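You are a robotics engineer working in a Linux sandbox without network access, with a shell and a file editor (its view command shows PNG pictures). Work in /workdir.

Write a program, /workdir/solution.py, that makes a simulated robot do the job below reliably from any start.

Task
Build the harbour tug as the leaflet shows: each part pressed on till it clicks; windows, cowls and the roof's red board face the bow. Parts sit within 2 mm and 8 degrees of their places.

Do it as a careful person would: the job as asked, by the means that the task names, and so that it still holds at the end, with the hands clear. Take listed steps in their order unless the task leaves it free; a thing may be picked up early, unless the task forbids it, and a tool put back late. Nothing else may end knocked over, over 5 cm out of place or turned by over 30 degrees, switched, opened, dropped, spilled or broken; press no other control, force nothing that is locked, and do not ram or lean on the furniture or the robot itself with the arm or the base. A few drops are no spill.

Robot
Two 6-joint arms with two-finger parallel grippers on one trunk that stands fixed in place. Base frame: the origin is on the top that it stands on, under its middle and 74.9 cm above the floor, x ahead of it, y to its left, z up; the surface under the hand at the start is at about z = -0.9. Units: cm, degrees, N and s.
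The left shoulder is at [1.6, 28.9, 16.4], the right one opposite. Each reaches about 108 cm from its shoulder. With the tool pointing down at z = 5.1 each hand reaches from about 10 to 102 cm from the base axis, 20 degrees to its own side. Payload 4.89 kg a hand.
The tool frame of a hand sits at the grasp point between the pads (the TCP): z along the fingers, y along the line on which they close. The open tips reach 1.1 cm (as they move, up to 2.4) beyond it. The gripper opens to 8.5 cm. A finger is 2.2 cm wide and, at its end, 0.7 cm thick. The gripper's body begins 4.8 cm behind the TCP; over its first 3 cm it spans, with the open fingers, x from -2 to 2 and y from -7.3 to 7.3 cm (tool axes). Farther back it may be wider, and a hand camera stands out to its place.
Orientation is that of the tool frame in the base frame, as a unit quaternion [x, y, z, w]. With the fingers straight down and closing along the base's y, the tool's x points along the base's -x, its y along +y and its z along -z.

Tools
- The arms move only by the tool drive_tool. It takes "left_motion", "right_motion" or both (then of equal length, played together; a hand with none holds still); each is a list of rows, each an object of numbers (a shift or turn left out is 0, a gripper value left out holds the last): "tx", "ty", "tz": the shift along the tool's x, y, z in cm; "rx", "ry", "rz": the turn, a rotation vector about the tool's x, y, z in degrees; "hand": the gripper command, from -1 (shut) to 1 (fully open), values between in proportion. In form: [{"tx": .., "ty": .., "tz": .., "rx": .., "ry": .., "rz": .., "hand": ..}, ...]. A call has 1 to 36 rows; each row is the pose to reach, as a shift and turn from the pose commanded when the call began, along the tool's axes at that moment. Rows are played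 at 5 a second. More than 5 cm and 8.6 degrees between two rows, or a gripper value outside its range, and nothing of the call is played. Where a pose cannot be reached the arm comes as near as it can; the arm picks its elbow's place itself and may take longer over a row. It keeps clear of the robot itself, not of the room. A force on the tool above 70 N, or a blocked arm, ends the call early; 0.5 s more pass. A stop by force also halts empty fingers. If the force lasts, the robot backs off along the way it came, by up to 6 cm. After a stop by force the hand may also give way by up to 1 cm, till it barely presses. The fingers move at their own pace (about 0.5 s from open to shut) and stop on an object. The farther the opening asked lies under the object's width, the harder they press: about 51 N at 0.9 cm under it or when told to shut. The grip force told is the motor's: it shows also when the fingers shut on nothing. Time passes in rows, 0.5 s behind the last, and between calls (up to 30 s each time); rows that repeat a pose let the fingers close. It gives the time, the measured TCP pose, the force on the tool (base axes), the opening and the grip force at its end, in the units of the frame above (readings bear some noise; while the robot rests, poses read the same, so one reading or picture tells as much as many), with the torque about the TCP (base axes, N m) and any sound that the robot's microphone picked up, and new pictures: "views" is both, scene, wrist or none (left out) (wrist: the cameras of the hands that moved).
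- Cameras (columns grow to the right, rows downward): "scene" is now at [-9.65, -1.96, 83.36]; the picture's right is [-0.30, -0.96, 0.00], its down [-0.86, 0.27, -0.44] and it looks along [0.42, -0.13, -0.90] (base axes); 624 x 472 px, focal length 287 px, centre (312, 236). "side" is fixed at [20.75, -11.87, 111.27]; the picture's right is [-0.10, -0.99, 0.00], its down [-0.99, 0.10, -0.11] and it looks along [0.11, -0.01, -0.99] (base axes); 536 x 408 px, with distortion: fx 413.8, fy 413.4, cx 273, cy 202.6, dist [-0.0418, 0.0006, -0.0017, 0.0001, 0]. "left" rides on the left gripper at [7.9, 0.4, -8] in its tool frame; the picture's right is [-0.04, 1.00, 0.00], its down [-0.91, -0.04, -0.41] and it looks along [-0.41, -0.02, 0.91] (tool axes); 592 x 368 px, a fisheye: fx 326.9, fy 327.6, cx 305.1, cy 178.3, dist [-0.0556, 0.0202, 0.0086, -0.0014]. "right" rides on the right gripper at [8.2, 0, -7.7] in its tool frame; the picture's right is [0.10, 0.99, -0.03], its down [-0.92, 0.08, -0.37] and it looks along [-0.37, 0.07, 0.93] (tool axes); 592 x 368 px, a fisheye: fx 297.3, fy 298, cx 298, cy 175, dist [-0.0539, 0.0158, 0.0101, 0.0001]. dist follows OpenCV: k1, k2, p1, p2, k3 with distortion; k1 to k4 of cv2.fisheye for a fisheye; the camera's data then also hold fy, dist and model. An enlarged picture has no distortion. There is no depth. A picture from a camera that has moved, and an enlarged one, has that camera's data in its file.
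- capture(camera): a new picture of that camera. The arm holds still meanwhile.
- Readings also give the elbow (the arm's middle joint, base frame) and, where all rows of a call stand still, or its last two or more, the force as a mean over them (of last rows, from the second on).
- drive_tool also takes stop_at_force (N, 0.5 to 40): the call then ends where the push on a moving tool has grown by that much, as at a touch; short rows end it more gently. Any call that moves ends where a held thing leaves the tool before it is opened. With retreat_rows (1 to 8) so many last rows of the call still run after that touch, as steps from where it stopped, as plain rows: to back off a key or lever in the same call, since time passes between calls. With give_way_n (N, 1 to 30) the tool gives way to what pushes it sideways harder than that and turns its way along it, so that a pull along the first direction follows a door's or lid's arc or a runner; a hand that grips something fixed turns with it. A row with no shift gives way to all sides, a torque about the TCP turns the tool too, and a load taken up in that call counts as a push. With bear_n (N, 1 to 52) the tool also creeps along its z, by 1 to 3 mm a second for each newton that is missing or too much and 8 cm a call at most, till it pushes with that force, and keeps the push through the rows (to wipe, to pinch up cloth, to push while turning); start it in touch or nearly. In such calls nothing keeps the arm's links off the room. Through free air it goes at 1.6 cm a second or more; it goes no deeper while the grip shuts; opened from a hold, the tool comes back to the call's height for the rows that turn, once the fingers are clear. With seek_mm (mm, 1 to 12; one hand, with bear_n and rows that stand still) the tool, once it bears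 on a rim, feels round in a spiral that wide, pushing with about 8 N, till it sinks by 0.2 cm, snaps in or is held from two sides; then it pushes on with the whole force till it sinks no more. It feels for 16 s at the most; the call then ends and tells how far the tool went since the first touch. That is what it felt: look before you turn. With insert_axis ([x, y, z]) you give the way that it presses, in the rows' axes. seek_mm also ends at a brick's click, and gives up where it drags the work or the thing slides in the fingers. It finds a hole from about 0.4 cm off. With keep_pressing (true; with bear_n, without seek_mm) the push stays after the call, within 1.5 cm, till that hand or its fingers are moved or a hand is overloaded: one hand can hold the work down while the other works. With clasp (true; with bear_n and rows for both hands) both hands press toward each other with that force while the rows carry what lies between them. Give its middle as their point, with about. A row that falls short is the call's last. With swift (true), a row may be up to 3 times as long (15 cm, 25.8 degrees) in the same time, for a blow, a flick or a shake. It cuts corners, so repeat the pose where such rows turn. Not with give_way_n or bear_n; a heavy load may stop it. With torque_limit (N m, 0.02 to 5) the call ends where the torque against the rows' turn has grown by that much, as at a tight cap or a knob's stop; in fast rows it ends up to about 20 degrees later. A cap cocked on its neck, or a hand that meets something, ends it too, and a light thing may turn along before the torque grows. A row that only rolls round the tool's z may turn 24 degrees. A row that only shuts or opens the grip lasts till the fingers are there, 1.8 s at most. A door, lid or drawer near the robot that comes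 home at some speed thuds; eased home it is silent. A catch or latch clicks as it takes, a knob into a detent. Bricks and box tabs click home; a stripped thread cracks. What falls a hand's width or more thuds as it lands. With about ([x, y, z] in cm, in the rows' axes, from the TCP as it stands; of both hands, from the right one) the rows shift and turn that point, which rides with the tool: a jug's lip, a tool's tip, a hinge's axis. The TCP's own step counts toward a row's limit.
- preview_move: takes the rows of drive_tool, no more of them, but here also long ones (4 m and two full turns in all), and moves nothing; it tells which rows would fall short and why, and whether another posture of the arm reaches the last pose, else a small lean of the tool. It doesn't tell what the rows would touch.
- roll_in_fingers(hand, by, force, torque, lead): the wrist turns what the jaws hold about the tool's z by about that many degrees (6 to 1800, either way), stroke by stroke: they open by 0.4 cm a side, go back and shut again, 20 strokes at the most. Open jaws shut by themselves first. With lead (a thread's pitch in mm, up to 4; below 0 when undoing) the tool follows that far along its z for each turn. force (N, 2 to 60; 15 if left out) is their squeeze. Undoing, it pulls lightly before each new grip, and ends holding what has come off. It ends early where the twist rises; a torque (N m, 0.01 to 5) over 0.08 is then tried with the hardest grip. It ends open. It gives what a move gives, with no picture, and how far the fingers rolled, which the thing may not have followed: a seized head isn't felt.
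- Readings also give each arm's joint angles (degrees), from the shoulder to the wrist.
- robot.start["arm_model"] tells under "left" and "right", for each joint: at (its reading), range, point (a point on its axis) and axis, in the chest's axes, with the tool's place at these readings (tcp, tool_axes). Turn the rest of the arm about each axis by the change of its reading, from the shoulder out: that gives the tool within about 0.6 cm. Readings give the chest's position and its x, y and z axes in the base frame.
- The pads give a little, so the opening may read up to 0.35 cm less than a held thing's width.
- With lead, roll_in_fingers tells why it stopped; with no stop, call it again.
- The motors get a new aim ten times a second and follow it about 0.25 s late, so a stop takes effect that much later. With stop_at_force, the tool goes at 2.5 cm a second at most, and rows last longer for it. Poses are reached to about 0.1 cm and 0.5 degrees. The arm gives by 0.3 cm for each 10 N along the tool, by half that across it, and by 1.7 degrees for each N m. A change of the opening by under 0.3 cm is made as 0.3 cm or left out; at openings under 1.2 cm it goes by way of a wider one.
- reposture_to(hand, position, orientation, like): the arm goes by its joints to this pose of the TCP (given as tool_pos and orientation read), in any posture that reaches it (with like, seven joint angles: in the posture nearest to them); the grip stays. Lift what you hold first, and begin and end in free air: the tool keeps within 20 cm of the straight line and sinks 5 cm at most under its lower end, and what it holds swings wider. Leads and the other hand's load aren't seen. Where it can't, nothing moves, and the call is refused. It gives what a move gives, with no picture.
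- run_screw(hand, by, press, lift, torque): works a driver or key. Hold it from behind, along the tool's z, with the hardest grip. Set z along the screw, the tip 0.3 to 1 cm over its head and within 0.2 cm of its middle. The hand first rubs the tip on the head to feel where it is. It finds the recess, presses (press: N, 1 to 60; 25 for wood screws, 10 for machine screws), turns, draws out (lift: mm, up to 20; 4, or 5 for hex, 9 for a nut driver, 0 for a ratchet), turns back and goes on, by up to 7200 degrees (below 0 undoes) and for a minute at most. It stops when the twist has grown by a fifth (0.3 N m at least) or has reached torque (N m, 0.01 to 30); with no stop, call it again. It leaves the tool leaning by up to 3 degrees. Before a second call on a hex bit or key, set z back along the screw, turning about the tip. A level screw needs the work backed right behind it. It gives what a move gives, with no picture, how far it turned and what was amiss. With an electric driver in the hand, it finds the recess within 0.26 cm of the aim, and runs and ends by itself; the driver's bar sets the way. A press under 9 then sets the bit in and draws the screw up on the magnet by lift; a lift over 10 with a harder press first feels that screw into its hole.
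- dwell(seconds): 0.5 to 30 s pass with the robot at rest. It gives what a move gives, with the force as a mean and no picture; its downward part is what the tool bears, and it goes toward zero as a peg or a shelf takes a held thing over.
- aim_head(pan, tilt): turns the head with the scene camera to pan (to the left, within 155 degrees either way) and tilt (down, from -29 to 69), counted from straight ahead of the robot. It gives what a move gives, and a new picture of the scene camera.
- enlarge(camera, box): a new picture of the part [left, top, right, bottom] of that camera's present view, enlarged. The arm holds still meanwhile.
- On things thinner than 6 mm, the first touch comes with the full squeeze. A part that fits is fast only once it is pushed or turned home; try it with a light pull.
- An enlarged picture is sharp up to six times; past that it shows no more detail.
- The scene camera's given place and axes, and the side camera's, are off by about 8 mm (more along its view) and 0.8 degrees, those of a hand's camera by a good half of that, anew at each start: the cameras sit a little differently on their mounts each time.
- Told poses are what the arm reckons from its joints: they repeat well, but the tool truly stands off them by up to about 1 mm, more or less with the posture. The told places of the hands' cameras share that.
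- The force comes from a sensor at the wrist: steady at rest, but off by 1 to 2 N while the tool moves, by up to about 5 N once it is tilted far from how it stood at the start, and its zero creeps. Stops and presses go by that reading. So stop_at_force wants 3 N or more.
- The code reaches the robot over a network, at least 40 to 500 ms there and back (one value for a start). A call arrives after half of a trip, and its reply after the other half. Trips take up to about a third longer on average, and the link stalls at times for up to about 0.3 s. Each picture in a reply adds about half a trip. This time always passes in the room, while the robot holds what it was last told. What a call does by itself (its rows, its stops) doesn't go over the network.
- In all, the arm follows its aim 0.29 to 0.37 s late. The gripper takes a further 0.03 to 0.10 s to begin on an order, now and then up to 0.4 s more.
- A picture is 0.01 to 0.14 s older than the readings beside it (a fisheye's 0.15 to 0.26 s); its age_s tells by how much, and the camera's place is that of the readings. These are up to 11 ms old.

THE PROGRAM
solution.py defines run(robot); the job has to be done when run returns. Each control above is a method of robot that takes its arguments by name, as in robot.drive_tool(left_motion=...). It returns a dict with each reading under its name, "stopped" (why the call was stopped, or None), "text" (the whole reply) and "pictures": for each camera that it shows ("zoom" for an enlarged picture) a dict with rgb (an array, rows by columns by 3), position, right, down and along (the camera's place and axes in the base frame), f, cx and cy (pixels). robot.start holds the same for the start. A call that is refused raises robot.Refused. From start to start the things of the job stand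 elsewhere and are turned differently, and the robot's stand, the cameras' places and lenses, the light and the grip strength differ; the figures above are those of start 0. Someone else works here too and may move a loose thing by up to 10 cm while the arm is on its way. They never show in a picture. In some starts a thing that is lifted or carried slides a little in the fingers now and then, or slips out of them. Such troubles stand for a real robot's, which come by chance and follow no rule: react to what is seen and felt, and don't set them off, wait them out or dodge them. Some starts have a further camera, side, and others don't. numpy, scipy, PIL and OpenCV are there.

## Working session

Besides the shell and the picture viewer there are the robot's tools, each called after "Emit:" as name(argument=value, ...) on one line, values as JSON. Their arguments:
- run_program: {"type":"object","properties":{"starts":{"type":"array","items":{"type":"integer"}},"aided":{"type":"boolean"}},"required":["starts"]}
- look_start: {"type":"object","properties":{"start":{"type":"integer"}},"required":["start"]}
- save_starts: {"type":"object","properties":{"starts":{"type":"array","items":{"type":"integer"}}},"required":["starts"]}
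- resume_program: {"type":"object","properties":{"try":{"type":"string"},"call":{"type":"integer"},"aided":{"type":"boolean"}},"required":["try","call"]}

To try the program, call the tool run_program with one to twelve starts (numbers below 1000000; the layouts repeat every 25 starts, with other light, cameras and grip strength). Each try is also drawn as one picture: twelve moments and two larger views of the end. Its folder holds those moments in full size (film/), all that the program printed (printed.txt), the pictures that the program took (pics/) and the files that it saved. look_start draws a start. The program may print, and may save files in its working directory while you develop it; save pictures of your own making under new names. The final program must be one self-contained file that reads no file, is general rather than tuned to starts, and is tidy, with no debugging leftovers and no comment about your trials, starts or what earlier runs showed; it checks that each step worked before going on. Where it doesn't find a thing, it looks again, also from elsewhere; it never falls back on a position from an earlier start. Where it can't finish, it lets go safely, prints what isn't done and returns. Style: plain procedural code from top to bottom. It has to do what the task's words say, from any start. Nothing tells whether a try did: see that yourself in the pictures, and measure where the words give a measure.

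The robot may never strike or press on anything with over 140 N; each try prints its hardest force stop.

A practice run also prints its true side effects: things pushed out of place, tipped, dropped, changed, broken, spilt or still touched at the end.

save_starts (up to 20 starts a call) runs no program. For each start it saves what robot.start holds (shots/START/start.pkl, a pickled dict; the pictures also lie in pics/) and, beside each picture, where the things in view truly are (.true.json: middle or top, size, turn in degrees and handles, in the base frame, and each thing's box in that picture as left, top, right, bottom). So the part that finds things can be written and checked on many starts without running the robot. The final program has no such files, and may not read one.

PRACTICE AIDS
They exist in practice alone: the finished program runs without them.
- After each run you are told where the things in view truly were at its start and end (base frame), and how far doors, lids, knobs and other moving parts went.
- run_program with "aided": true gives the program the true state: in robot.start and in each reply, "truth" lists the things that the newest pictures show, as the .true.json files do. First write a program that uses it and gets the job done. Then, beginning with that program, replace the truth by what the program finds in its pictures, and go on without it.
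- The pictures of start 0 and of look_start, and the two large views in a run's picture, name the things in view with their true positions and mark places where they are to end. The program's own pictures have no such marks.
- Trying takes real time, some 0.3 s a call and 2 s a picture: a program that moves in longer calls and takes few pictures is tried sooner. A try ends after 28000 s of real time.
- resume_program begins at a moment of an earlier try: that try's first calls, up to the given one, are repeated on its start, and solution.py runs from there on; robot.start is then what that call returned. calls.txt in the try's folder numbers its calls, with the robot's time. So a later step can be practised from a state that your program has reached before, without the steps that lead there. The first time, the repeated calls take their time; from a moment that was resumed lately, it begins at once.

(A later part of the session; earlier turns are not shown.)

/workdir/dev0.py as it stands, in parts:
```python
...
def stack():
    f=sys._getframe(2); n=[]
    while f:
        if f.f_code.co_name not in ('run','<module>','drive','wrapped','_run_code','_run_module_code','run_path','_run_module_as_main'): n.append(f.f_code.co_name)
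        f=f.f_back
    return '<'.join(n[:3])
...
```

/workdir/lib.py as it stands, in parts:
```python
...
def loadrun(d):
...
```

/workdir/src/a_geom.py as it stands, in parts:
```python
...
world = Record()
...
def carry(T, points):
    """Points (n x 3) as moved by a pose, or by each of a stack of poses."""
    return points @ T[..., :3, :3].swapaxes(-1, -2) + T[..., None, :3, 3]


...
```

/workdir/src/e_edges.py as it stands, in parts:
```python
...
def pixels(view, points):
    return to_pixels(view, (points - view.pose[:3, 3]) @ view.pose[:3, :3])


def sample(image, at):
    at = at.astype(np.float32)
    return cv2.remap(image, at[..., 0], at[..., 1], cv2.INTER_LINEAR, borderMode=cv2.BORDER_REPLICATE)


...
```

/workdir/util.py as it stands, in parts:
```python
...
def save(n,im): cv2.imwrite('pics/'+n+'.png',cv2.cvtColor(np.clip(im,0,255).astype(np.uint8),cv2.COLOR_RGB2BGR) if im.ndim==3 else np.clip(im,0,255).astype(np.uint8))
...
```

```bash
cd /workdir && cat src/a_geom.py src/d_model.py src/e_edges.py src/i_look.py
```

```text
"""Builds the harbour tug from its loose parts, step by step as the leaflet shows.

Lengths are in cm, angles in degrees, forces in N. A pose is a 4 x 4 matrix.
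"""
from functools import lru_cache
from itertools import islice, product
from types import SimpleNamespace as Record

import cv2
import numpy as np
from numpy.linalg import inv, norm
from scipy.optimize import least_squares, linear_sum_assignment
from scipy.spatial import ConvexHull
from scipy.spatial.distance import cdist
from scipy.spatial.transform import Rotation

X, Y, Z = np.eye(3)
RANDOM = np.random.default_rng(0)

# All that is known about the robot and the things around it.
world = Record()


# ---------------------------------------------------------------- poses

def unit(v):
    v = np.asarray(v, float)
    return v / (norm(v, axis=-1, keepdims=True) + 1e-12)


def pose(axes, origin):
    """A pose, or a stack of them, from rotation matrices and origins."""
    axes, origin = np.asarray(axes, float), np.asarray(origin, float)
    out = np.zeros(np.broadcast_shapes(axes.shape[:-2], origin.shape[:-1]) + (4, 4))
    out[..., :3, :3], out[..., :3, 3], out[..., 3, 3] = axes, origin, 1
    return out


def shift(v):
    return pose(np.eye(3), v)


def turn(axis, degrees):
    vector = np.radians(degrees)[..., None] * np.asarray(axis, float)
    axes = Rotation.from_rotvec(vector.reshape(-1, 3)).as_matrix()
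    return pose(axes.reshape(vector.shape[:-1] + (3, 3)), np.zeros(3))


def nudge(step, about):
    """The motion that turns by step[3:] (radians) about a point and shifts by step[:3]."""
    axes = Rotation.from_rotvec(step[..., 3:]).as_matrix()
    return pose(axes, about + step[..., :3] - axes @ about)


def carry(T, points):
    """Points (n x 3) as moved by a pose, or by each of a stack of poses."""
    return points @ T[..., :3, :3].swapaxes(-1, -2) + T[..., None, :3, 3]


def spot(T, point):
    return T[..., :3, :3] @ np.asarray(point, float) + T[..., :3, 3]


def rotation_vector(T):
    return Rotation.from_matrix(T[..., :3, :3]).as_rotvec(degrees=True)


def angle(a, b):
    return np.degrees(np.arccos(np.clip((unit(a) * unit(b)).sum(-1), -1, 1)))


def apart(a, b):
    """The distance between points as seen from above."""
    return norm((a - b)[..., :2], axis=-1)


def swing(a, b):
    """The shortest turn that takes direction a to direction b."""
    axis = np.cross(a, b)
    if norm(axis) < 1e-6:
        axis = np.cross(a, X if abs(a[0]) < .9 else Y)
    return turn(unit(axis), angle(a, b))


def faces_and_edges(points):
    """A convex solid's triangles with their planes, and its edges with the two triangles that meet there."""
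    hull = ConvexHull(points)
    edges = [(*np.delete(corners, k), i, j)
             for i, corners in enumerate(hull.simplices) for k, j in enumerate(hull.neighbors[i])
             if i < j and hull.equations[i, :3] @ hull.equations[j, :3] < .9999]
    return hull.simplices, hull.equations, np.array(edges)


def cast(model, start, ends):
    """For each line from start to an end, the share of its length at which it enters each solid."""
    height = model.planes[:, :3] @ start + model.planes[:, 3]
    rate = (ends - start) @ model.planes[:, :3].T + 1e-12
    t = -height / rate
    enter = np.maximum.reduceat(np.where(rate < 0, t, -np.inf), model.first_plane, axis=1)
    leave = np.minimum.reduceat(np.where(rate > 0, t, np.inf), model.first_plane, axis=1)
    return np.where((enter < leave) & (leave > 0), enter, np.inf)


def build_model(solids, scale=1., spacing=.12):
    """Samples a shape's edges and surface, for matching it to pictures."""
    planes, edge, skin, bounds = [], [], [], []
    patch = sum(ConvexHull(points * scale).area for _, points in solids) / 2000
    for number, (_, points) in enumerate(solids):
        points = points * scale
        triangles, faces, edges = faces_and_edges(points)
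        planes.append(np.unique(faces.round(4), axis=0))
        bounds.append((points.min(0), points.max(0)))
        for a, b, i, j in edges:
            along = points[b] - points[a]
            count = int(norm(along) / spacing + RANDOM.random())
            edge += [(*points[a] + along * (k + .5) / count, *unit(along), *faces[i, :3], *faces[j, :3], number)
                     for k in range(count)]
        a, b, c = points[triangles].swapaxes(0, 1)
        area = norm(np.cross(b - a, c - a), axis=1).cumsum() / 2
        marks = np.arange(.5, area[-1] / patch)
        k = np.searchsorted(area, marks * patch)
        u, v = np.sqrt(marks * .7549 % 1)[:, None], (marks * .5698 % 1)[:, None]
        skin.append(np.c_[a[k] * (1 - u) + u * (b[k] * (1 - v) + c[k] * v), faces[k, :3], 0 * k + number])
    edge, skin = np.array(edge), RANDOM.permutation(np.vstack(skin))
    corners = np.vstack([points for _, points in solids]) * scale
    model = Record(planes=np.vstack(planes), first_plane=np.cumsum([0] + [len(p) for p in planes[:-1]]),
                   solids=[(colour, points * scale) for colour, points in solids], bounds=np.array(bounds),
                   corners=corners[ConvexHull(corners).vertices], middle=(corners.min(0) + corners.max(0)) / 2,
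                   edge=edge[:, :3], tangent=edge[:, 3:6], flanks=edge[:, 6:12].reshape(-1, 2, 3),
                   edge_solid=edge[:, 12].astype(int))
    model.radius = norm(corners - model.middle, axis=1).max()
    model.crease = angle(model.flanks[:, 0], model.flanks[:, 1]) > 35
    outside = (skin[:, :3] + .005 * skin[:, 3:6]) @ model.planes[:, :3].T + model.planes[:, 3]
    skin = skin[np.maximum.reduceat(outside, model.first_plane, axis=1).min(1) > 0]
    model.skin, model.normal, model.skin_solid = skin[:, :3], skin[:, 3:6], skin[:, 6].astype(int)
    model.area = len(skin) * patch
    return model


# ---------------------------------------------------------------- fitting models to edges

HALF = 12


def to_pixels(view, points):
    """Pixel places of points that are given in the camera's frame."""
    return points[..., :2] / np.maximum(points[..., 2:], .1) * view.f + view.centre


def pixels(view, points):
    return to_pixels(view, (points - view.pose[:3, 3]) @ view.pose[:3, :3])


def sample(image, at):
    at = at.astype(np.float32)
    return cv2.remap(image, at[..., 0], at[..., 1], cv2.INTER_LINEAR, borderMode=cv2.BORDER_REPLICATE)


def blurred(view, sigma):
    sigma = 2 ** (round(2 * np.log2(max(sigma, 1))) / 2)
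    if sigma not in view.blurs:
        view.blurs[sigma] = cv2.GaussianBlur(np.sqrt(view.rgb.astype(np.float32) + 10), (0, 0), sigma)
    return view.blurs[sigma], sigma


def trace(model, T, view, reach, others=(), most=350):
    """Edge strength in a picture along short lines across the model's visible edges.

    Each line has 2 * HALF + 1 samples and spans the reach to either side. slope tells by how many
    samples each edge moves for a nudge of the model about its middle.
    """
    local = inv(view.pose) @ T
    eye = inv(local)[:3, 3]
    facing = np.einsum('nkj,nj->nk', model.flanks, unit(eye - model.edge)) > 0
    k = np.flatnonzero(np.where(model.crease, facing.any(1), facing[:, 0] != facing[:, 1]))
    at = to_pixels(view, carry(local, model.edge[k]))
    k = k[((at > 4) & (at < np.array(view.rgb.shape[1::-1]) - 5)).all(1)]
    k = k[np.linspace(0, len(k) - 1, min(len(k), 2 * most)).astype(int)]
    proud = model.edge[k] + .012 * unit(model.flanks[k].sum(1)) + .05 * unit(eye - model.edge[k])
    seen = cast(model, eye, proud).min(1) > 1
    for other, U in others:
        into = inv(U) @ T
        seen &= cast(other, spot(into, eye), carry(into, proud)).min(1) > 1
    k = k[seen]
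    if len(k) == 0:
        return None
    points = carry(local, model.edge[k])
    at = to_pixels(view, points)
    along = unit(to_pixels(view, points + .01 * model.tangent[k] @ local[:3, :3].T) - at)
    across = along[:, ::-1] * (1, -1)
    pitch = max(reach * view.f / points[:, 2].mean() / HALF, .5)
    image, sigma = blurred(view, pitch)
    line = at[:, None] + across[:, None] * pitch * np.arange(-HALF, HALF + 1)[:, None]
    a, b, c, d = (sample(image, line + sigma * (i * across + 1.5 * j * along)[:, None])
                  for i in (1, -1) for j in (1, -1))
    contrast = np.maximum(norm(a + b - c - d, axis=2) - norm(a - b + c - d, axis=2), 0) / 2
    normal = np.c_[across, -(across * points[:, :2]).sum(1) / points[:, 2]] @ view.pose[:3, :3].T
    normal *= view.f / points[:, 2:] / pitch
    lever = (model.edge[k] - model.middle) @ T[:3, :3].T
    return Record(index=k, at=at, across=across, pitch=pitch, strength=contrast / (contrast + 1.),
                  slope=np.c_[normal, np.cross(lever, normal)])


def nearest_edges(strength, expected, width):
    """Per line, the place of the edge that best matches the expected place, and how well it does."""
    left, mid, right = strength[:, :-2], strength[:, 1:-1], strength[:, 2:]
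    place = np.arange(1 - HALF, HALF) + np.clip((right - left) / (4 * mid - 2 * left - 2 * right + 1e-6), -.5, .5)
    merit = mid * ((mid >= left) & (mid > right)) * np.exp(-.5 * ((place - expected[:, None]) / width) ** 2)
    best = np.arange(len(merit)), merit.argmax(1)
    return place[best], merit[best]


def fit_edges(model, T, views, slack, reaches, others=()):
    """Moves a model onto its edges in the views; slack is how far each of the six axes is expected to be off.

    Returns the pose and the share of the visible edges that the pictures bear out.
    """
    stiffness, total, support = np.diag(1 / np.square(slack)), np.zeros(6), 0.
    for reach in reaches:
        traces = [t for t in (trace(model, T, view, reach, others) for view in views) if t]
        if not traces:
            return T, 0.
        slope, strength = np.vstack([t.slope for t in traces]), np.vstack([t.strength for t in traces])
        table = np.pad(strength, ((0, 0), (1, 1))).ravel()
        rows = np.arange(len(slope)) * (2 * HALF + 3)
        step, spread = np.zeros(6), inv(slope.T @ slope / len(slope) / (.3 * HALF) ** 2 + stiffness)
        for _ in range(6):
            steps = RANDOM.multivariate_normal(step, spread, 500, method='eigh', check_valid='ignore')
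            steps[:2] = step, np.zeros(6)
            merit = table[np.clip(steps @ slope.T + HALF + 1.5, 0, 2 * HALF + 2).astype(np.int32) + rows].mean(1)
            merit -= .002 * np.square((steps + total) / slack).sum(1)
            elite = steps[np.argsort(-merit)[:25]]
            step = elite[0]
            spread = (elite - step).T @ (elite - step) / 40
        for width in (2, 1.5, 1.5):
            place, merit = nearest_edges(strength, slope @ step, width)
            weighted = slope.T * merit * 40 / len(slope)
            step = np.linalg.solve(weighted @ slope + stiffness, weighted @ place - stiffness @ total)
        T, total = nudge(step, spot(T, model.middle)) @ T, total + step
        support = np.minimum(merit / .25, 1).mean()
    return T, support


# ---------------------------------------------------------------- looking

GAZE = turn(Y, -15)


def camera_pose(picture):
    axes = Rotation.from_matrix(np.c_[picture['right'], picture['down'], picture['along']]).as_matrix()
    return pose(axes, picture['position'])


def photograph(hand, target, radius):
    """An enlarged picture, by the hand's camera, of a ball round the target."""
    lens = world.robot.start['pictures'][hand]
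    local = spot(inv(tool(hand) @ world.mount[hand] @ world.mount_error[hand]), target)
    size = np.array(lens['rgb'].shape[1::-1])
    half = np.clip(lens['f'] * np.arctan(radius / norm(local)), 20, size.min() / 2)
    middle = (lens['cx'], lens['cy']) + lens['f'] * np.radians(angle(local, Z)) * unit(local[:2])
    middle = np.clip(middle, half, size - half)
    picture = world.robot.enlarge(camera=hand, box=np.r_[middle - half, middle + half].round().tolist())['pictures']['zoom']
    told = camera_pose(picture)
    return Record(rgb=picture['rgb'], f=picture['f'], centre=np.array([picture['cx'], picture['cy']]) - .5, told=told,
                  pose=told @ world.mount_error[hand], blurs={}, hand=hand, tool=told @ inv(world.mount[hand]), opening=opening(hand),
                  joints={h: joints(h) for h in SIDE})


def is_in_sight(hand, q, eye, target, radius, fixed):
    """Whether neither the room nor the arms stand between a camera and its target."""
    ray = target + np.linspace(radius / 2, norm(eye - target) - 8, 30)[:, None] * unit(eye - target)
    balls = [ball_middles(h, link_frames(h, angles)) for h, angles in ((hand, q), (OTHER[hand], world.rest[OTHER[hand]]))]
    fixed = np.concatenate([TRUNK, fixed])
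    fixed = fixed[point_gaps(target, fixed) > radius / 2 - 3]
    return point_gaps(ray, fixed).min() > .4 and all((cdist(ray, b) > BALLS[:, 4] + 1).all() for b in balls)


def look(hand, target, radius, distance=22., tilt=0., unlike=(), twist=0.):
    """Takes the hand's camera to where it sees the target, and takes a picture.

    It keeps near the given distance and tilt from straight above. It looks from another side than the
    views in unlike did and, as far as twist asks, is turned differently from them.
    """
    use(hand)
    grid = np.array(list(product(range(0, 360, 30), (1, 13, 25, 37, 49), range(0, 360, 30), (.8, 1, 1.25, 1.6))), float)
    bearing, lean, roll, stretch = grid.T
    eyes = shift(target) @ turn(Z, bearing) @ turn(Y, lean) @ turn(Z, roll) @ shift(distance * stretch[:, None] * Z) @ DOWN
    q = joints_for(hand, eyes @ inv(shift(world.mount[hand][:3, 3]) @ GAZE))
    cost = np.abs(lean - tilt) / 20 + 4 * np.abs(stretch - 1) + np.abs(q - joints(hand)).max(1) / 120 + np.abs(q[:, 4] - 90) / 100
    for view in unlike:
        cost += 3 * np.maximum(1 - angle(eyes[:, :3, 3] - target, view.pose[:3, 3] - target) / 45, 0)
        cost += twist * np.maximum(1 - angle(eyes[:, :3, 1], view.tool[:3, 1]) / 70, 0)
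    order = np.argsort(cost)[:np.isfinite(cost).sum()]
    fixed, failures = obstacles(), 0
    width = None if world.held else FULL_OPENING
    for first in range(0, len(order), 80):
        batch = order[first:first + 80]
        for k in batch[clearance(hand, q[batch], load_boxes(hand, width), fixed) > 2]:
            if failures < 4 and is_in_sight(hand, q[k], eyes[k, :3, 3], target, radius, fixed):
                try:
                    travel(hand, q[k], width)
                    return photograph(hand, target, radius)
                except NoWay:
                    failures += 1
    return None


def nearer_hand(point):
    return 'left' if point[1] > 0 else 'right'


def ground_map(view, low, high, height, density):
    """The picture as laid on a level plane, with x along the columns, and which of it the picture covers."""
    x, y = np.meshgrid(*(np.arange(a, b, 1 / density) for a, b in zip(low, high)))
    at = pixels(view, np.stack([x, y, 0 * x + height], -1))
    smooth = cv2.GaussianBlur(view.rgb, (0, 0), max(.35 * view.f / (view.pose[2, 3] - height) / density, .3))
    return sample(smooth, at).astype(np.float32), ((at > 0) & (at < np.array(view.rgb.shape[1::-1]) - 1)).all(-1)


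# ---------------------------------------------------------------- the hull, and the cameras' true places

def model_boat():
    """Models of the boat as far as it is built: all of it, its body, and the pegs and parts that stand on the body."""
    fittings = HULL_PEGS + [(colour, points + seat.pose[:3, 3] / world.scale) for seat in world.seats if seat.filled
                            for colour, points in KIT[seat.kind][0] + KIT[seat.kind][1] if colour != 'hole']
    world.hull_model = build_model(hull_solids() + fittings, world.scale, .3)
    world.body_model = build_model(hull_solids(), world.scale, 5)
    world.peg_model = build_model(fittings, world.scale)
    world.hull_boxes = hull_boxes()


def box_cover(boxes):
    """Boxes as something that can hide edges: a list of shapes with their poses."""
    faces = inv(boxes)[:, :3]
    planes = np.concatenate([faces, -faces], 1).reshape(-1, 4) - (0, 0, 0, 1)
    return [(Record(planes=planes, first_plane=np.arange(0, len(planes), 6)), np.eye(4))]


def hand_cover(view):
    """What hides things from a hand's camera: the fingers, and the part between them."""
    cover = box_cover(view.tool @ finger_boxes(view.opening, view.opening))
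    if world.held and world.held.hand == view.hand:
        cover.append((world.kit[world.held.kind], view.tool @ world.held.pose))
    return cover


def boat_cover():
    return [(world.body_model, world.hull), (world.peg_model, world.hull)]


def spot_hull(view, height):
    """The hull's rough pose, from where the bright line of its rail shows best."""
    low, density, half = np.array([0, -50]), 3, 63
    image, seen = ground_map(view, low, (65, 50), height + RAIL_HEIGHT, density)
    ridges = cv2.morphologyEx(np.log(image.min(2) + 10), cv2.MORPH_TOPHAT, np.ones((5, 5))) * seen
    ridges = np.pad(cv2.GaussianBlur(np.minimum(ridges, .7), (0, 0), .8), half)
    outline = np.c_[np.vstack([RAIL, RAIL[::-1] * (1, -1)]), np.zeros(2 * len(RAIL))]
    best = (-np.inf, None)
    for yaw, size in product(np.arange(0, 360, 3.), (.92, .96, 1, 1.04)):
        drawing = np.zeros((2 * half + 1, 2 * half + 1), np.float32)
        corners = carry(turn(Z, yaw), outline)[:, :2] * size * density + half
        cv2.polylines(drawing, [(corners * 16).astype(np.int32)], True, 1, shift=4)
        match = cv2.matchTemplate(ridges, (drawing - cv2.GaussianBlur(drawing, (0, 0), 2.5)) / drawing.sum(), cv2.TM_CCORR)
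        _, merit, _, place = cv2.minMaxLoc(match)
        if merit > best[0]:
            eye, seen_at = view.pose[:3, 3], np.r_[low + np.divide(place, density), height]
            best = merit, shift(eye + (seen_at - eye) * world.scale / size) @ turn(Z, yaw)
    return best[1]


def find_hull(hand):
    """The hull's rough pose, as seen from high above."""
    views = []
    for tilt, y in ((13, 0), (25, 8), (25, -8), (37, 0)):
        view = look(hand, np.array([32., y, 4]), 28, 42, tilt, views)
        if view:
            views.append(view)
            T, support = fit_edges(world.hull_model, spot_hull(view, world.hull[2, 3]), [view],
                                   (.5, .5, 1, .003, .003, .03), (1.2, .7, .4))
            if support > .55:
                return T
    raise Trouble('the hull is not to be seen')


def fit_pegs(view, doubt):
    """The hull's pose as one picture shows it, and the support for it."""
    fits, cover = [], hand_cover(view)
    for reaches in ((), (doubt, .3), (2 * doubt, doubt, .4)):
        T, _ = fit_edges(world.hull_model, world.hull, [view], (doubt, doubt, doubt, .005, .005, .03 * doubt), reaches, cover)
        fits.append(fit_edges(world.peg_model, T, [view], (.1, .1, .2, .005, .005, .005), (.25, .12), cover + [(world.body_model, T)]))
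    return max(fits, key=lambda fit: fit[1])


def match_pegs(view, doubt):
    """Points on the pegs' edges, each with the line in the picture on which it is seen."""
    view.pose = view.told @ world.mount_error[view.hand]
    T, support = fit_pegs(view, doubt)
    if support < .5:
        return None
    edges = trace(world.peg_model, T, view, .12, [(world.body_model, T)])
    place, merit = nearest_edges(edges.strength, np.zeros(len(edges.at)), 2)
    return Record(view=view, points=world.peg_model.edge[edges.index] / world.scale, across=edges.across,
                  at=edges.at + edges.across * (place * edges.pitch)[:, None], weight=np.sqrt(150 * merit / merit.sum()))


def adjust(matches, touches, guess):
    """Solves for the hull's pose, the kit's scale and the errors of both cameras' mounts.

    Each arm, and each of its postures, is allowed a small shift of its own.
    """
    hands, origin = list(SIDE), np.zeros(3)
    slack = np.r_[3, 3, 3, .001, .001, .05, .04, np.tile([.5, .5, 1, .01, .01, .01, .04, .04, .04], 2),
                  np.full(3 * len(matches), .025)]

    def unpack(x):
        x = x * slack
        arms = dict(zip(hands, x[7:25].reshape(2, 9)))
        return nudge(x[:6], guess[:3, 3]) @ guess, .98 + x[6], arms, x[25:].reshape(-1, 3)

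    def misfit(x):
        hull, scale, arms, postures = unpack(x)
        errors = [x]
        for match, posture in zip(matches, postures):
            arm = arms[match.view.hand]
            camera = shift(arm[6:] + posture) @ match.view.told @ nudge(arm[:6], origin)
            off = ((to_pixels(match.view, carry(inv(camera) @ hull, match.points * scale)) - match.at) * match.across).sum(1)
            errors.append(off * match.weight)
        errors.append([(height + arms[hand][8] - hull[2, 3] - PEG * scale) / .025 for hand, height in touches.items()])
        return np.concatenate(errors)

    world.hull, world.scale, arms, _ = unpack(least_squares(misfit, np.zeros(len(slack)), method='lm').x)
    world.mount_error = {hand: nudge(arms[hand][:6], origin) for hand in hands}
    model_boat()


def touch_deck(hand):
    """The height of the largest peg's top, as the shut fingers feel it."""
    top = spot(world.hull, np.array([2, 0, PEG]) * world.scale)
    above = shift(top + (tip_reach(0) + 2) * Z) @ DOWN
    travel(hand, joints_for(hand, above), 0)
    if slide(hand, shift(-4 * Z) @ above, .12, stop_at_force=4):
        raise Trouble('the deck is not where it seemed to be')
    drive(hand, [tool(hand)] * 5, bear_n=3)
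    height = tool(hand)[2, 3] - tip_reach(0)
    slide(hand, shift(2 * Z) @ above)
    return height


def calibrate():
    """Measures the hull from several sides with each hand's camera, and by touch."""
    guess = levelled(world.hull, shift(world.hull[:3, 3]))
    matches, touches = [], {}
    for hand in SIDE:
        views, found = [], 0
        for x, distance, tilt in 2 * [(-7, 28, 13), (8, 24, 13), (-11, 21, 37), (9, 21, 37), (-6, 18, 25), (-10, 24, 37)]:
            view = look(hand, spot(world.hull, x * X), .32 * distance, distance, tilt, views[-4:], twist=3)
            match = view and match_pegs(view, .9 if found < 3 else .4)
            views += [view] if view else []
            if match:
                matches.append(match)
                found += 1
                if found == 4:
                    touches[hand] = touch_deck(hand)
                adjust(matches, touches, guess)
            if found == 6:
                break
        if found < 4:
            raise Trouble('the pegs on the deck are not to be seen')
        world.grey[hand] = peg_grey(views)
    adjust([match for match in (match_pegs(old.view, .3) for old in matches) if match], touches, guess)


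def track_hull(hand):
    """Measures anew where the hull stands."""
    known = world.hull
    for _ in range(3):
        views = [view for view in (look(hand, spot(world.hull, x * X), 9, 27, 13) for x in (-8, 8)) if view]
        if views:
            T = levelled(max((fit_pegs(view, .9) for view in views), key=lambda fit: fit[1])[0], known)
            T, support = fit_edges(world.peg_model, T, views, (.2, .2, .02, 1e-4, 1e-4, .01), (.3, .15), [(world.body_model, T)])
            if support > .5:
                world.hull = levelled(T, known)
                return
        world.hull = levelled(find_hull(hand), known)
    raise Trouble('the hull cannot be measured')
```

```bash
cd /workdir && sed -n 1,67p src/j_colour.py; sed -n 138,170p src/j_colour.py; cat src/k_find.py src/l_stock.py
```

```text
# ---------------------------------------------------------------- colours, and the bench

# Colours as tints, taken against the grey of the pegs: red against green, blue against green, and brightness.
# The last two figures are how much hue and brightness scatter.
TINTS = {
    'table': (-.115, -.07, -.4, .035, .22), 'wood': (.13, -.22, -.1, .03, .22), 'plate': (-.02, .04, -.7, .025, .35),
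    'deck': (.12, -.31, -.33, .03, .33), 'water': (-.14, .055, -.24, .04, .28), 'peg': (0, -.01, -.1, .025, .26),
    'black': (.01, 0, -1.15, .035, .36), 'slate': (-.035, .03, -.45, .025, .3),
    'white': (.03, -.05, .19, .03, .25), 'red': (.51, -.06, -.55, .045, .33), 'green': (-.17, -.17, -.8, .055, .32),
    'lime': (-.41, -.3, -.6, .045, .28), 'rope': (.1, -.27, -.25, .03, .33), 'brown': (.26, -.22, -.75, .04, .32),
    'orange': (.35, -.35, -.24, .045, .3), 'teak': (.28, -.2, -.6, .055, .3), 'glass': (.1, -.06, -1.2, .12, .36),
    'yellow': (.16, -.47, -.2, .03, .3), 'brass': (.16, -.45, -.6, .04, .37), 'amber': (.33, -.44, -.5, .045, .33)}
COLOURS = list(TINTS)
HIDDEN = len(COLOURS)
SRGB_TOE, MAP_STEP = 14., .2
MAP_POINTS = np.stack(np.meshgrid(np.arange(-30, 42, MAP_STEP), np.arange(-60, 72, MAP_STEP), [0.]), -1)[:, :, 0]


def tint(rgb, hand):
    is_clipped, rgb = rgb > 245, np.float32(1.08 * (rgb + SRGB_TOE) / (world.grey[hand] + SRGB_TOE))
    rgb = np.where(is_clipped, rgb.max(-1, keepdims=True), rgb)
    hue = np.log(rgb[..., ::2] / rgb[..., 1:2])
    return np.concatenate([hue / np.sqrt(1 + 2 * np.square(hue).sum(-1, keepdims=True)), np.log(rgb.mean(-1, keepdims=True).clip(0, 1.4))], -1)


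def likeness(tints, colour):
    """How well tints match a colour, from 0 to 1. Strong colours scatter more, most of all in hue."""
    (a, b), strength = unit(colour[:2]), norm(colour[:2])
    axes = np.array([(a, b, 0), (-b, a, 0), Z]).T / (colour[3] + .06 * strength, colour[3] + .3 * strength ** 2, colour[4])
    distance = np.square((tints - np.float32(colour[:3])) @ np.float32(axes)).sum(-1)
    return 1 / (1 + np.square(distance / 8))


def typical_tint(tints, colour):
    """A surface's colour as these samples show it; known so, it scatters less."""
    alike = tints[likeness(tints, colour) > .3]
    if len(alike) < 200:
        return colour
    r, b, g = np.median(alike, axis=0)
    return r, b, g - .08, .016, colour[4]


def peg_grey(views):
    tops = carry(world.hull, world.peg_model.skin[world.peg_model.normal[:, 2] > .99])
    samples = []
    for view in views:
        at = pixels(view, tops)
        samples.append(sample(view.rgb, at[None])[0][((at > 0) & (at < len(view.rgb))).all(1)])
    return np.median(np.vstack(samples), axis=0)


def paint(image, view, points, value):
    """Fills the outline of a convex solid in a picture."""
    local = carry(inv(view.pose), points)
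    if (local[:, 2] > 3).any():
        at = to_pixels(view, local[local[:, 2] > 3])
        cv2.fillConvexPoly(image, cv2.convexHull(at.clip(-3e4, 3e4).round().astype(np.int32)), value)


def disc(diameter):
    return cv2.getStructuringElement(cv2.MORPH_ELLIPSE, (int(diameter) | 1,) * 2)


def robot_mask(view):
    mask = np.zeros(view.rgb.shape[:2], np.uint8)
    for corners in carry(np.concatenate([view.tool @ finger_boxes(view.opening, view.opening), TRUNK]), CORNERS):
        paint(mask, view, corners, 1)
def read_colours(view):
    """Adds to a view, for each colour, how much each pixel speaks for a loose part of that colour."""
    scene = [('plate', corners) for corners in carry(PLATES, CORNERS)] + [('wood', carry(world.board, CORNERS))]
    scene += [(colour, carry(world.hull, points)) for colour, points in world.hull_model.solids]
    expected = np.zeros(view.rgb.shape[:2], np.uint8)
    for corners in carry(np.concatenate([world.room['leaflet'], world.room['clutter'] @ box((-1, -1, -1), (1, 1, -.5))]), CORNERS):
        paint(expected, view, corners, HIDDEN)
    for colour, points in scene:
        paint(expected, view, points, COLOURS.index(colour))
    expected[robot_mask(view) > 0] = HIDDEN
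    expected = expected[::2, ::2]
    view.tints = tint(cv2.GaussianBlur(view.rgb, (0, 0), 1)[::2, ::2], view.hand)
    view.density = view.f / view.pose[2, 3] / 2
    spread = np.ones((2 * int(.25 * view.density) + 1,) * 2, np.uint8)
    view.strange = np.float32(expected != HIDDEN)
    for number in np.unique(expected[expected != HIDDEN]):
        colour, there = world.tints[COLOURS[number]], expected == number
        if COLOURS[number] in ('table', 'wood', 'plate'):
            colour = typical_tint(view.tints[there], colour)
        view.strange = np.minimum(view.strange, 1 - likeness(view.tints, colour) * cv2.dilate(np.uint8(there), spread))
    view.strange = np.maximum(view.strange, outlined(view, scene))
    alike = np.array([likeness(view.tints, world.tints[name]) for name in COLOURS])
    view.votes = np.pad(alike * (view.strange + .1 * (expected != HIDDEN)) - (1 - alike) * np.where(expected == HIDDEN, .2, .6), ((0, 0), (1, 1), (1, 1)))


# ---------------------------------------------------------------- finding the parts

ALL_TURNS = pose(Rotation.from_quat(RANDOM.normal(size=(6000, 4))).as_matrix(), np.zeros(3))


def resting_poses(model, is_round):
    """The ways in which a shape can lie on a level floor, with its middle over the origin."""
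    hull, centre, poses = ConvexHull(model.corners), model.skin.mean(0), []
    faces = np.unique(hull.equations.round(3), axis=0)
    for face in faces[np.argsort(-(faces[:, :3] @ centre + faces[:, 3]))]:
        T = swing(face[:3], -Z)
        corners = carry(T, model.corners - centre)
        foot = ConvexHull(corners[corners[:, 2] < corners[:, 2].min() + .025, :2], qhull_options='QJ')
        known = any(abs(angle(T[2, :3], Z) - angle(U[2, :3], Z)) < 16 if is_round else angle(T[2, :3], U[2, :3]) < 16 for U in poses)
        if foot.equations[:, 2].max() < .1 * corners[:, 2].min() and not known:
            poses.append(shift(-spot(T, model.middle) * (1, 1, 0) - carry(T, model.corners)[:, 2].min() * Z) @ T)
    return np.array(poses)


def build_kit():
    """Models of the parts at the kit's scale, each with what shows of it from every direction."""
    world.kit = {}
    for kind, (solids, marks, symmetry) in KIT.items():
        model = world.kit[kind] = build_model(solids + marks, world.scale)
        model.colour = np.array([COLOURS.index(solids[0][0] if colour == 'hole' else colour) for colour, _ in model.solids])[model.skin_solid]
        model.rests = resting_poses(model, symmetry == 0)
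        weights = np.maximum(DIRECTIONS @ model.normal[:800].T, 0)
        for weight, direction in zip(weights, DIRECTIONS):
            k = np.flatnonzero(weight)
            weight[k] *= cast(model, 200 * direction, model.skin[k] + .01 * model.normal[k]).min(1) > 1
        shares = weights.cumsum(1) / weights.sum(1, keepdims=True)
        model.shown = np.array([np.searchsorted(share, (np.arange(300) * .618034 + .001) % 1) for share in shares])
        model.shown_area = weights.mean(1) * model.area


def colour_votes(model, T, view, count):
    """For each pose, the mean vote of the pixels that the model would cover, and the area that it would show."""
    local = inv(view.pose) @ T
    side = (np.einsum('nij,ni->nj', local[:, :3, :3], -spot(local, model.middle)) @ DIRECTIONS.T).argmax(1)
    k = model.shown[side, :count]
    at = (to_pixels(view, carry(local, model.skin[k])) / 2 + 1.5).astype(int).clip(0, view.votes.shape[1] - 1)
    return view.votes[model.colour[k], at[..., 1], at[..., 0]].mean(1), model.shown_area[side]


def colour_merit(model, T, views, count=300):
    """For each pose, the area of the pictures that the model would explain."""
    return np.mean([np.multiply(*colour_votes(model, T, view, count)) for view in views], axis=0)


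def floor_height(points):
    """The height of what a thing would lie on at each of the points."""
    heights = np.full(len(points), world.board[2, 3] - BOARD_HEIGHT / 2)
    built = [seat.pose @ part_boxes(seat.kind) for seat in world.seats if seat.filled]
    boxes = np.concatenate([world.board[None], world.hull @ np.concatenate([world.hull_boxes, *built])])
    boxes = near_boxes(points, 99 * Z, boxes) if len(points) else boxes
    tops = boxes[:, 2, 3] + np.abs(boxes[:, 2, :3]).sum(1)
    for into, top in zip(inv(boxes), tops):
        over = np.abs(carry(into, points * (1, 1, 0) + (top - .05) * Z)).max(1) < 1
        heights[over] = np.maximum(heights[over], top)
    return heights


def on_level(view, at, heights):
    """The points at given heights that show at given pixels."""
    rays = np.c_[(at - view.centre) / view.f, np.ones(len(at))] @ view.pose[:3, :3].T
    return view.pose[:3, 3] + rays * ((heights - view.pose[2, 3]) / rays[:, 2])[..., None]


def first_guesses(kind, views, target, radius):
    """Poses, far enough apart, in which a part of this kind would explain something in the views."""
    model, view = world.kit[kind], views[0]
    size = np.ptp(model.corners, axis=0).min()
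    step = max(round(.2 * size * view.density), 1)
    votes = cv2.blur(view.votes[np.unique(model.colour), 1:-1, 1:-1].max(0), (step + 1, step + 1))[::step, ::step]
    at = 2. * step * np.argwhere(cv2.morphologyEx(votes, cv2.MORPH_CLOSE, np.ones((5, 5))) > .35)[:, ::-1]
    floors = floor_height(on_level(view, at, world.hull[2, 3] - 3))
    for level in world.hull[2, 3] + np.array([1, 3.7, 7.4]):
        under = floor_height(on_level(view, at, level))
        floors = np.where(np.abs(under + 1 - level) < 1.5, under, floors)
    points = on_level(view, at, floors + 1)
    near = (apart(points, target) < radius) & (point_gaps(points, world.room['bench']).min(1) > .5)
    near &= (points[:, 0] > -5) & (carry(inv(world.bench), points)[:, 1] < 65)
    at, floors = at[near], floors[near]
    if len(at) == 0:
        return []
    poses, votes = [], []
    for rest, yaw in product(model.rests, range(0, 360, 10 if model.radius > 3.5 else 20)):
        height = spot(rest, model.middle)[2]
        T = shift(on_level(view, at, floors + height) - height * Z) @ (turn(Z, yaw) @ rest)
        vote = np.multiply(*colour_votes(model, T, view, 20))
        best = np.argsort(-vote)[:100]
        poses.append(T[best])
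        votes.append(vote[best])
    T = np.concatenate(poses)[np.argsort(-np.concatenate(votes))[:3000]]
    if len(views) > 1:
        rays = unit(spot(T[:800], model.middle) - view.pose[:3, 3])
        T = np.concatenate([shift(depth * rays) @ T[:800] for depth in (-1, -.5, 0, .5, 1)])
    merit, guesses = colour_merit(model, T, views, 60), []
    while len(guesses) < 6 and merit.max() > .15 * model.shown_area.mean():
        guesses.append(T[merit.argmax()])
        merit[norm(spot(T, model.middle) - spot(guesses[-1], model.middle), axis=1) < size] = 0
    return guesses


def fit_colours(model, T, views, slack):
    for scale in (1, .7, .5, .3):
        steps = RANDOM.normal(size=(120, 6)) * slack * scale
        steps[0] = 0
        merit = colour_merit(model, nudge(steps, spot(T, model.middle)) @ T, views, 160)
        T = nudge(steps[np.argsort(-merit)[:8]].mean(0), spot(T, model.middle)) @ T
    return T


def judge(kind, T, support, views):
    """A sighting of a part: how well colours and edges bear it out, and how much of the pictures it explains."""
    votes, areas = np.array([colour_votes(world.kit[kind], T[None], view, 300) for view in views])[..., 0].T
    return Record(kind=kind, pose=T, middle=spot(T, world.kit[kind].middle), support=support, votes=votes.mean(),
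                  belief=max(votes.mean(), 0) * support, merit=(votes * areas).mean() * support ** 3)


def turned_from(kind, T, U):
    """By how much poses of a part differ in their turn, leaving out turns that make no difference."""
    round_axis = angle(T[..., :3, 0], U[:3, 0])
    round_axis = (0, round_axis, np.minimum(round_axis, 180 - round_axis))[KIT[kind][2]]
    return np.maximum(angle(T[..., :3, 2], U[:3, 2]), round_axis)


def is_on_seat(part, seat):
    home = world.hull @ seat.pose
    return norm((part.pose - home)[:3, 3]) < .45 and turned_from(seat.kind, part.pose, home) < 10


def rest_angles(kind, T):
    """By how much a part leans from each of its ways of lying."""
    ups = world.kit[kind].rests[:, 2, :3]
    return angle(ups, T[2, :3]) if KIT[kind][2] else np.abs(angle(ups, Z) - angle(T[2, :3], Z))


def fit_from(kind, poses, views, slack, count):
    """Fits of a part that begin at those of the given poses that suit the colours best."""
    model, sightings, cover = world.kit[kind], [], box_cover(PLATES)
    merit = colour_merit(model, poses, views, 120)
    least = max(.4 * merit.max(), 0)
    for _ in range(count):
        if merit.max() <= least:
            break
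        T = poses[merit.argmax()]
        merit[turned_from(kind, poses, T) < 22] = 0
        merit[angle(poses[:, 2, :3], T[2, :3]) < 30] *= .85
        T, support = fit_edges(model, fit_colours(model, T, views, slack), views, np.maximum(slack, .04), (.35,), cover)
        if support > .45:
            sightings.append(judge(kind, *fit_edges(model, T, views, np.maximum(slack, .04), (.18,), cover), views))
    return sightings


def fit_part(kind, T, views):
    """The best fit of a part near a rough pose: at rest on a level floor or, failing that, leaning on something."""
    model, is_close = world.kit[kind], len(views) > 1
    level, free = np.array((.15, .15, .1, .02, .02, .1)), np.array((.2, .2, .3, .12, .12, .12))

    def worth(sighting):
        corners = carry(sighting.pose, model.corners)
        gap = (corners[:, 2] - floor_height(corners)).min()
        return sighting.merit * np.clip(1.2 - abs(gap), .6, 1) * (1 if rest_angles(kind, sighting.pose).min() < 6 else .85)

    best = judge(kind, fit_colours(model, T, views, free if is_close else level), .01, views)
    rests = np.concatenate(turn(Z, np.arange(0, 360, 6))[:, None] @ model.rests)
    floors = np.unique(floor_height(best.middle + CORNERS).round(2))
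    rests = np.concatenate([shift((*best.middle[:2], floor)) @ rests for floor in floors])
    best = max([best] + fit_from(kind, rests, views, level, 7 if is_close else 3), key=worth)
    for turns in np.split(ALL_TURNS, 3) * is_close:
        if best.votes > .3 and best.support < .75:
            turns = shift(best.middle - spot(turns, model.middle) + .3 * RANDOM.normal(size=(len(turns), 3))) @ turns
            best = max([best] + fit_from(kind, turns, views, free, 8), key=worth)
        if .3 < best.support:
            ways = best.pose @ turn(Z, np.arange(0, 360, 90 if KIT[kind][2] == 1 else 360))
            fits = [fit_edges(model, way, views, free, (.25, .15), box_cover(PLATES)) for way in ways]
            best = max([best] + [judge(kind, *fit, views) for fit in fits], key=worth)
        if best.support < .4:
            break
    return best


def window_match(T, views):
    """For each of four ways round, how well the dark patches on the wheelhouse's walls match its windows."""
    pattern, dark = np.array([(1, 1, 1), (1, 1, -1), (-1, -1, -1), (-1, 1, 1)]), np.zeros((4, 3))
    patches = np.array([[(2.14, y + dy, z + dz) for dy, dz in product(np.linspace(-.25, .25, 5), repeat=2)]
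                        for z, y in product((.7, 1.75), (-1.3, 0, 1.3))]) * world.scale
    for view, k in product(views, range(4)):
        wall = T @ turn(Z, 90 * k)
        facing = wall[:3, 0] @ unit(view.pose[:3, 3] - spot(wall, patches[1, 0]))
        if facing > .25:
            below, pane = np.log(sample(view.rgb, pixels(view, carry(wall, patches)))[..., 0].mean(1) + 3).reshape(2, 3)
            dark[k] += (facing - .2) * np.clip((below - pane - .06) / .12, -1, 1)
    return np.array([(np.roll(pattern, k, 0) * dark).sum() for k in range(4)])


def claim(part, views):
    """Takes the pixels that a part covers out of the votes."""
    for view in views:
        mask = np.zeros(view.rgb.shape[:2], np.uint8)
        for _, points in world.kit[part.kind].solids:
            paint(mask, view, carry(part.pose, points), 1)
        mask = np.pad(cv2.dilate(mask[::2, ::2], np.ones((3, 3))), 1) > 0
        view.votes[:, mask] = np.minimum(view.votes[:, mask] / 3, 0)


def seated_part(views, target, radius):
    """A list with the next part in it, if close views show its edges where it would stand on its peg."""
    seat = next(seat for seat in world.seats if not seat.filled)
    T = shift(.15 * Z) @ world.hull @ seat.pose
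    if len(views) == 1 or apart(T[:3, 3], target) > radius:
        return []
    T, support = fit_edges(world.kit[seat.kind], T, views, (.1, .1, .15, .05, .05, .03), (.3, .18), boat_cover())
    part = judge(seat.kind, T, support, views)
    return [part] if support > .5 and part.votes > 0 and is_on_seat(part, seat) else []


def recognise(views, target, radius):
    """The loose parts that the views show near a target, and hints of more: their colours, without their edges.

    The sighting that explains most goes first.
    """
    kinds = sorted({seat.kind for seat in world.seats if not seat.filled})
    found = seated_part(views, target, radius)
    for part in found:
        claim(part, views)
    for _ in range(2):
        guesses = [Record(kind=kind, pose=T, support=None) for kind in kinds for T in first_guesses(kind, views, target, radius)]
        hints = []
        while guesses:
            sightings = [judge(guess.kind, guess.pose, guess.support or 1.1, views) for guess in guesses]
            k = np.argmax([sighting.merit for sighting in sightings])
            guess, best = guesses.pop(k), sightings[k]
            if guess.support is None and best.votes > .15:
                guesses.append(fit_part(guess.kind, guess.pose, views))
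            elif guess.support and best.votes > .25 and best.support > .45:
                found.append(best)
                claim(best, views)
            elif best.votes > .25:
                model = world.kit[best.kind]
                around = shift(spot(turn(Z, np.arange(0, 360, 45)), 1.5 * model.radius * X)) @ best.pose
                best.votes -= np.maximum(colour_votes(model, around, views[0], 100)[0], 0).mean() * 2
                hints.append(best)
    return found, hints


def overlap(a, b):
    return any(point_gaps(p.middle, q.pose @ part_boxes(q.kind)).min() < .35 for p, q in ((a, b), (b, a)))


def forget(part):
    world.loose = [other for other in world.loose if other is not part]
    world.hints = [other for other in world.hints if other is not part]


def is_surplus(part):
    """Whether there are enough better sightings of its kind."""
    better = sum(other.kind == part.kind and other.belief > part.belief for other in world.loose)
    return better >= sum(seat.kind == part.kind and not seat.filled for seat in world.seats)


def is_explained(hint):
    """Whether a hint lies on a part that is known well."""
    return any(point_gaps(hint.middle, part.pose @ part_boxes(part.kind)).min() < .8 for part in world.loose if part.belief > .45)


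def review(views, target, radius):
    """Brings the list of loose parts up to date around a target. What several views show counts as checked."""
    for view in views:
        read_colours(view)
    world.loose = [part for part in world.loose if judge(part.kind, part.pose, 1, views).votes > -.25
                   and (len(views) == 1 or apart(part.middle, target) > radius)]
    for part in world.loose:
        if part.checked or len(views) > 1:
            claim(part, views)
    found, hints = recognise(views, target, radius + 1)
    world.hints = [hint for hint in world.hints if apart(hint.middle, target) > min(radius, 12)] + hints * (len(views) == 1)
    for new in found:
        new.checked = len(views) > 1 and apart(new.middle, target) < radius
        rivals = [part for part in world.loose if overlap(part, new)]
        if all((new.checked, new.merit) > (part.checked, part.merit) for part in rivals):
            world.loose = [part for part in world.loose if not overlap(part, new)] + [new]
    world.loose = [part for part in world.loose if part.belief > .33 or not is_surplus(part)]


def survey(tilt):
    """Looks over the whole bench, tile by tile."""
    tiles = []
    for row, y in enumerate(range(-46, 47, 23)):
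        for x in (-20, 3, 26)[::(-1) ** row]:
            target = spot(world.bench, (x, y, -DECK_HEIGHT))
            if abs(target[1]) > BASE_Y - 10:
                target[0] = max(target[0], BASE_X + 17)
            hand = nearer_hand(target)
            view = look(hand, target, 17.5, 44, tilt) or look(OTHER[hand], target, 17.5, 44, tilt)
            tiles += [(view, target)] if view else []
    if 'board' not in world.room:
        map_bench([view for view, _ in tiles])
    while tiles:
        view, target = tiles.pop()
        review([view], target, 22)


def scan(point):
    """Looks over the bench around a point, from high above."""
    hand = nearer_hand(point)
    view = look(hand, point, 15, 38) or look(OTHER[hand], point, 15, 38)
    if view:
        review([view], point, 18)


def turn_windows(hand, part, views):
    """Looks at the wheelhouse from more sides until it is plain where its windows are."""
    for tilt in (37, 45, 45, 37):
        views += filter(None, [look(hand, part.middle, 6, 21, tilt, views[-3:])])
        match = window_match(part.pose, views)
        if np.diff(np.sort(match))[-1] > .7:
            break
    part.pose = part.pose @ turn(Z, 90 * match.argmax())


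def inspect(part, least_support):
    """Looks closely, from two sides, at the place where a part is believed to lie, and gives the parts seen there."""
    views, size = [], world.kit[part.kind].radius
    for hand, tilt in product(sorted(SIDE, key=lambda hand: hand != nearer_hand(part.middle)), (25, 30)):
        if len(views) < 2:
            views += filter(None, [look(hand, part.middle, size + 3.5, 18 + size, tilt, views)])
    if len(views) < 2:
        forget(part)
        return []
    review(views, part.middle, 3)
    found = [new for new in world.loose if apart(new.middle, part.middle) < 3 and new.support > least_support]
    for new in found:
        if new.kind == 'wheelhouse':
            turn_windows(views[-1].hand, new, views)
    return found


def locate(seat):
    """A loose part for a seat, just inspected. Where there is none, it looks around, and then over the whole bench."""
    home = spot(world.hull @ seat.pose, world.kit[seat.kind].middle)
    for tilt in (25, 13, 37, None):
        world.hints.append(Record(kind=seat.kind, middle=home, votes=.4))
        for least_support in np.linspace(.58, .48, 7):
            known = [part for part in world.loose if part.kind == seat.kind]
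            parts = (known or [part for part in world.loose if not part.checked and is_surplus(part)]
                     or [hint for hint in world.hints if hint.kind == seat.kind and not is_explained(hint)])
            if not parts:
                break
            part = max(parts, key=lambda part: min(part.belief, .4) - apart(part.middle, home) / 1000 if known else part.votes)
            found = [new for new in inspect(part, least_support) if new.kind == seat.kind]
            if found:
                return min(found, key=lambda new: apart(new.middle, part.middle))
            if known:
                scan(part.middle)
        if tilt:
            survey(tilt)
    raise GiveUp(f'the {seat.kind} is not to be found')
```

```bash
cd /workdir && cat > t49.py <<'E'
from lib import *
from PIL import Image
seen={}; ims=[]
for d in sorted(glob.glob('runs/0[123]*_start*'))[::-1]:
    s=int(d.split('start')[1]); n=int(d[5:8])
    if s%25 in seen or n not in (17,18,22,24,26,34,36): continue
    try: V=loadrun(d)
    except Exception as e: continue
    if 'leaflet' not in world.room: continue
    B=world.room['leaflet'][0]; a,b=np.meshgrid(np.linspace(1,-1,620),np.linspace(1.05,-1.05,330))
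    Pn=carry(B,np.stack([b,a,0*a],-1)); best=None
    for v in V[:30]:
        at=pixels(v,Pn); ok=((at>0)&(at<len(v.rgb)-1)).all(-1)
        if best is None or ok.mean()>best[0]: best=ok.mean(),sample(v.rgb,at)*ok[...,None]
    seen[s%25]=best[0]; ims.append(best[1])
print(seen)
E
export OMP_NUM_THREADS=1; ls shots | tr '\n' ' '; ls runs/006_start1/ runs/002_start1; ls pics | head -50; ls shots/1/pics
```

```text
0 1 10 11 12 13 14 15 16 17 18 19 2 20 21 22 23 24 3 4 5 6 7 8 9 runs/002_start1:
pics

runs/006_start1/:
calls.txt
film
film.png
log.pkl
pics
printed.txt
solution.py
a.png
b.png
c.png
k_beacon.png
k_bollard.png
k_cowl.png
k_crown.png
k_deckhouse.png
k_greenlight.png
k_hatch.png
k_lifeboat.png
k_liferaft.png
k_mast.png
k_redlight.png
k_roof.png
k_smokestack.png
k_wheelhouse.png
k_winch.png
k_windlass.png
000_left.json
000_left.png
000_left.true.json
000_right.json
000_right.png
000_right.true.json
000_scene.json
000_scene.png
000_scene.true.json
000_side.json
000_side.png
000_side.true.json
```

```bash
cd /workdir && cat >> t49.py <<'E'
ims=[cv2.resize(np.uint8(i),(400,213),interpolation=cv2.INTER_AREA) for i in ims]; ims+=[0*ims[0]]*(-len(ims)%4)
Image.fromarray(np.vstack([np.hstack(ims[i:i+4]) for i in range(0,len(ims),4)])).save('pics/a.png')
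E
sed -i 's/for v in V\[:30\]:/acc=np.zeros((330,620,3))\n    for v in V[13:28]:/; s/if best is None or ok.mean()>best\[0\]: best=.*/acc[ok]=sample(v.rgb,at)[ok]; best=round(float((acc.max(2)>0).mean()),1),acc/' t49.py; rm -f pics/a.png; export OMP_NUM_THREADS=1; python t49.py; ls runs/002_start1/pics runs/006_start1/pics | head -30
```

```text
{11: 0.7, 9: 0.7, 8: 0.7, 7: 0.7, 2: 0.7, 1: 0.8, 0: 0.8, 24: 0.7, 23: 0.8, 22: 0.7, 14: 0.7, 21: 0.8, 20: 0.7, 19: 0.8, 18: 0.7, 17: 0.7, 16: 0.7, 13: 0.7, 15: 0.8, 12: 0.7, 10: 0.7, 5: 0.8, 4: 0.8, 6: 0.7, 3: 0.8}
runs/002_start1/pics:
000_left.json
000_left.png
000_right.json
000_right.png
000_scene.json
000_scene.png
000_side.json
000_side.png

runs/006_start1/pics:
000_left.json
000_left.png
000_right.json
000_right.png
000_scene.json
000_scene.png
000_side.json
000_side.png
008_zoom.json
008_zoom.png
010_zoom.json
010_zoom.png
013_zoom.json
013_zoom.png
015_zoom.json
015_zoom.png
018_zoom.json
018_zoom.png
022_zoom.json
```

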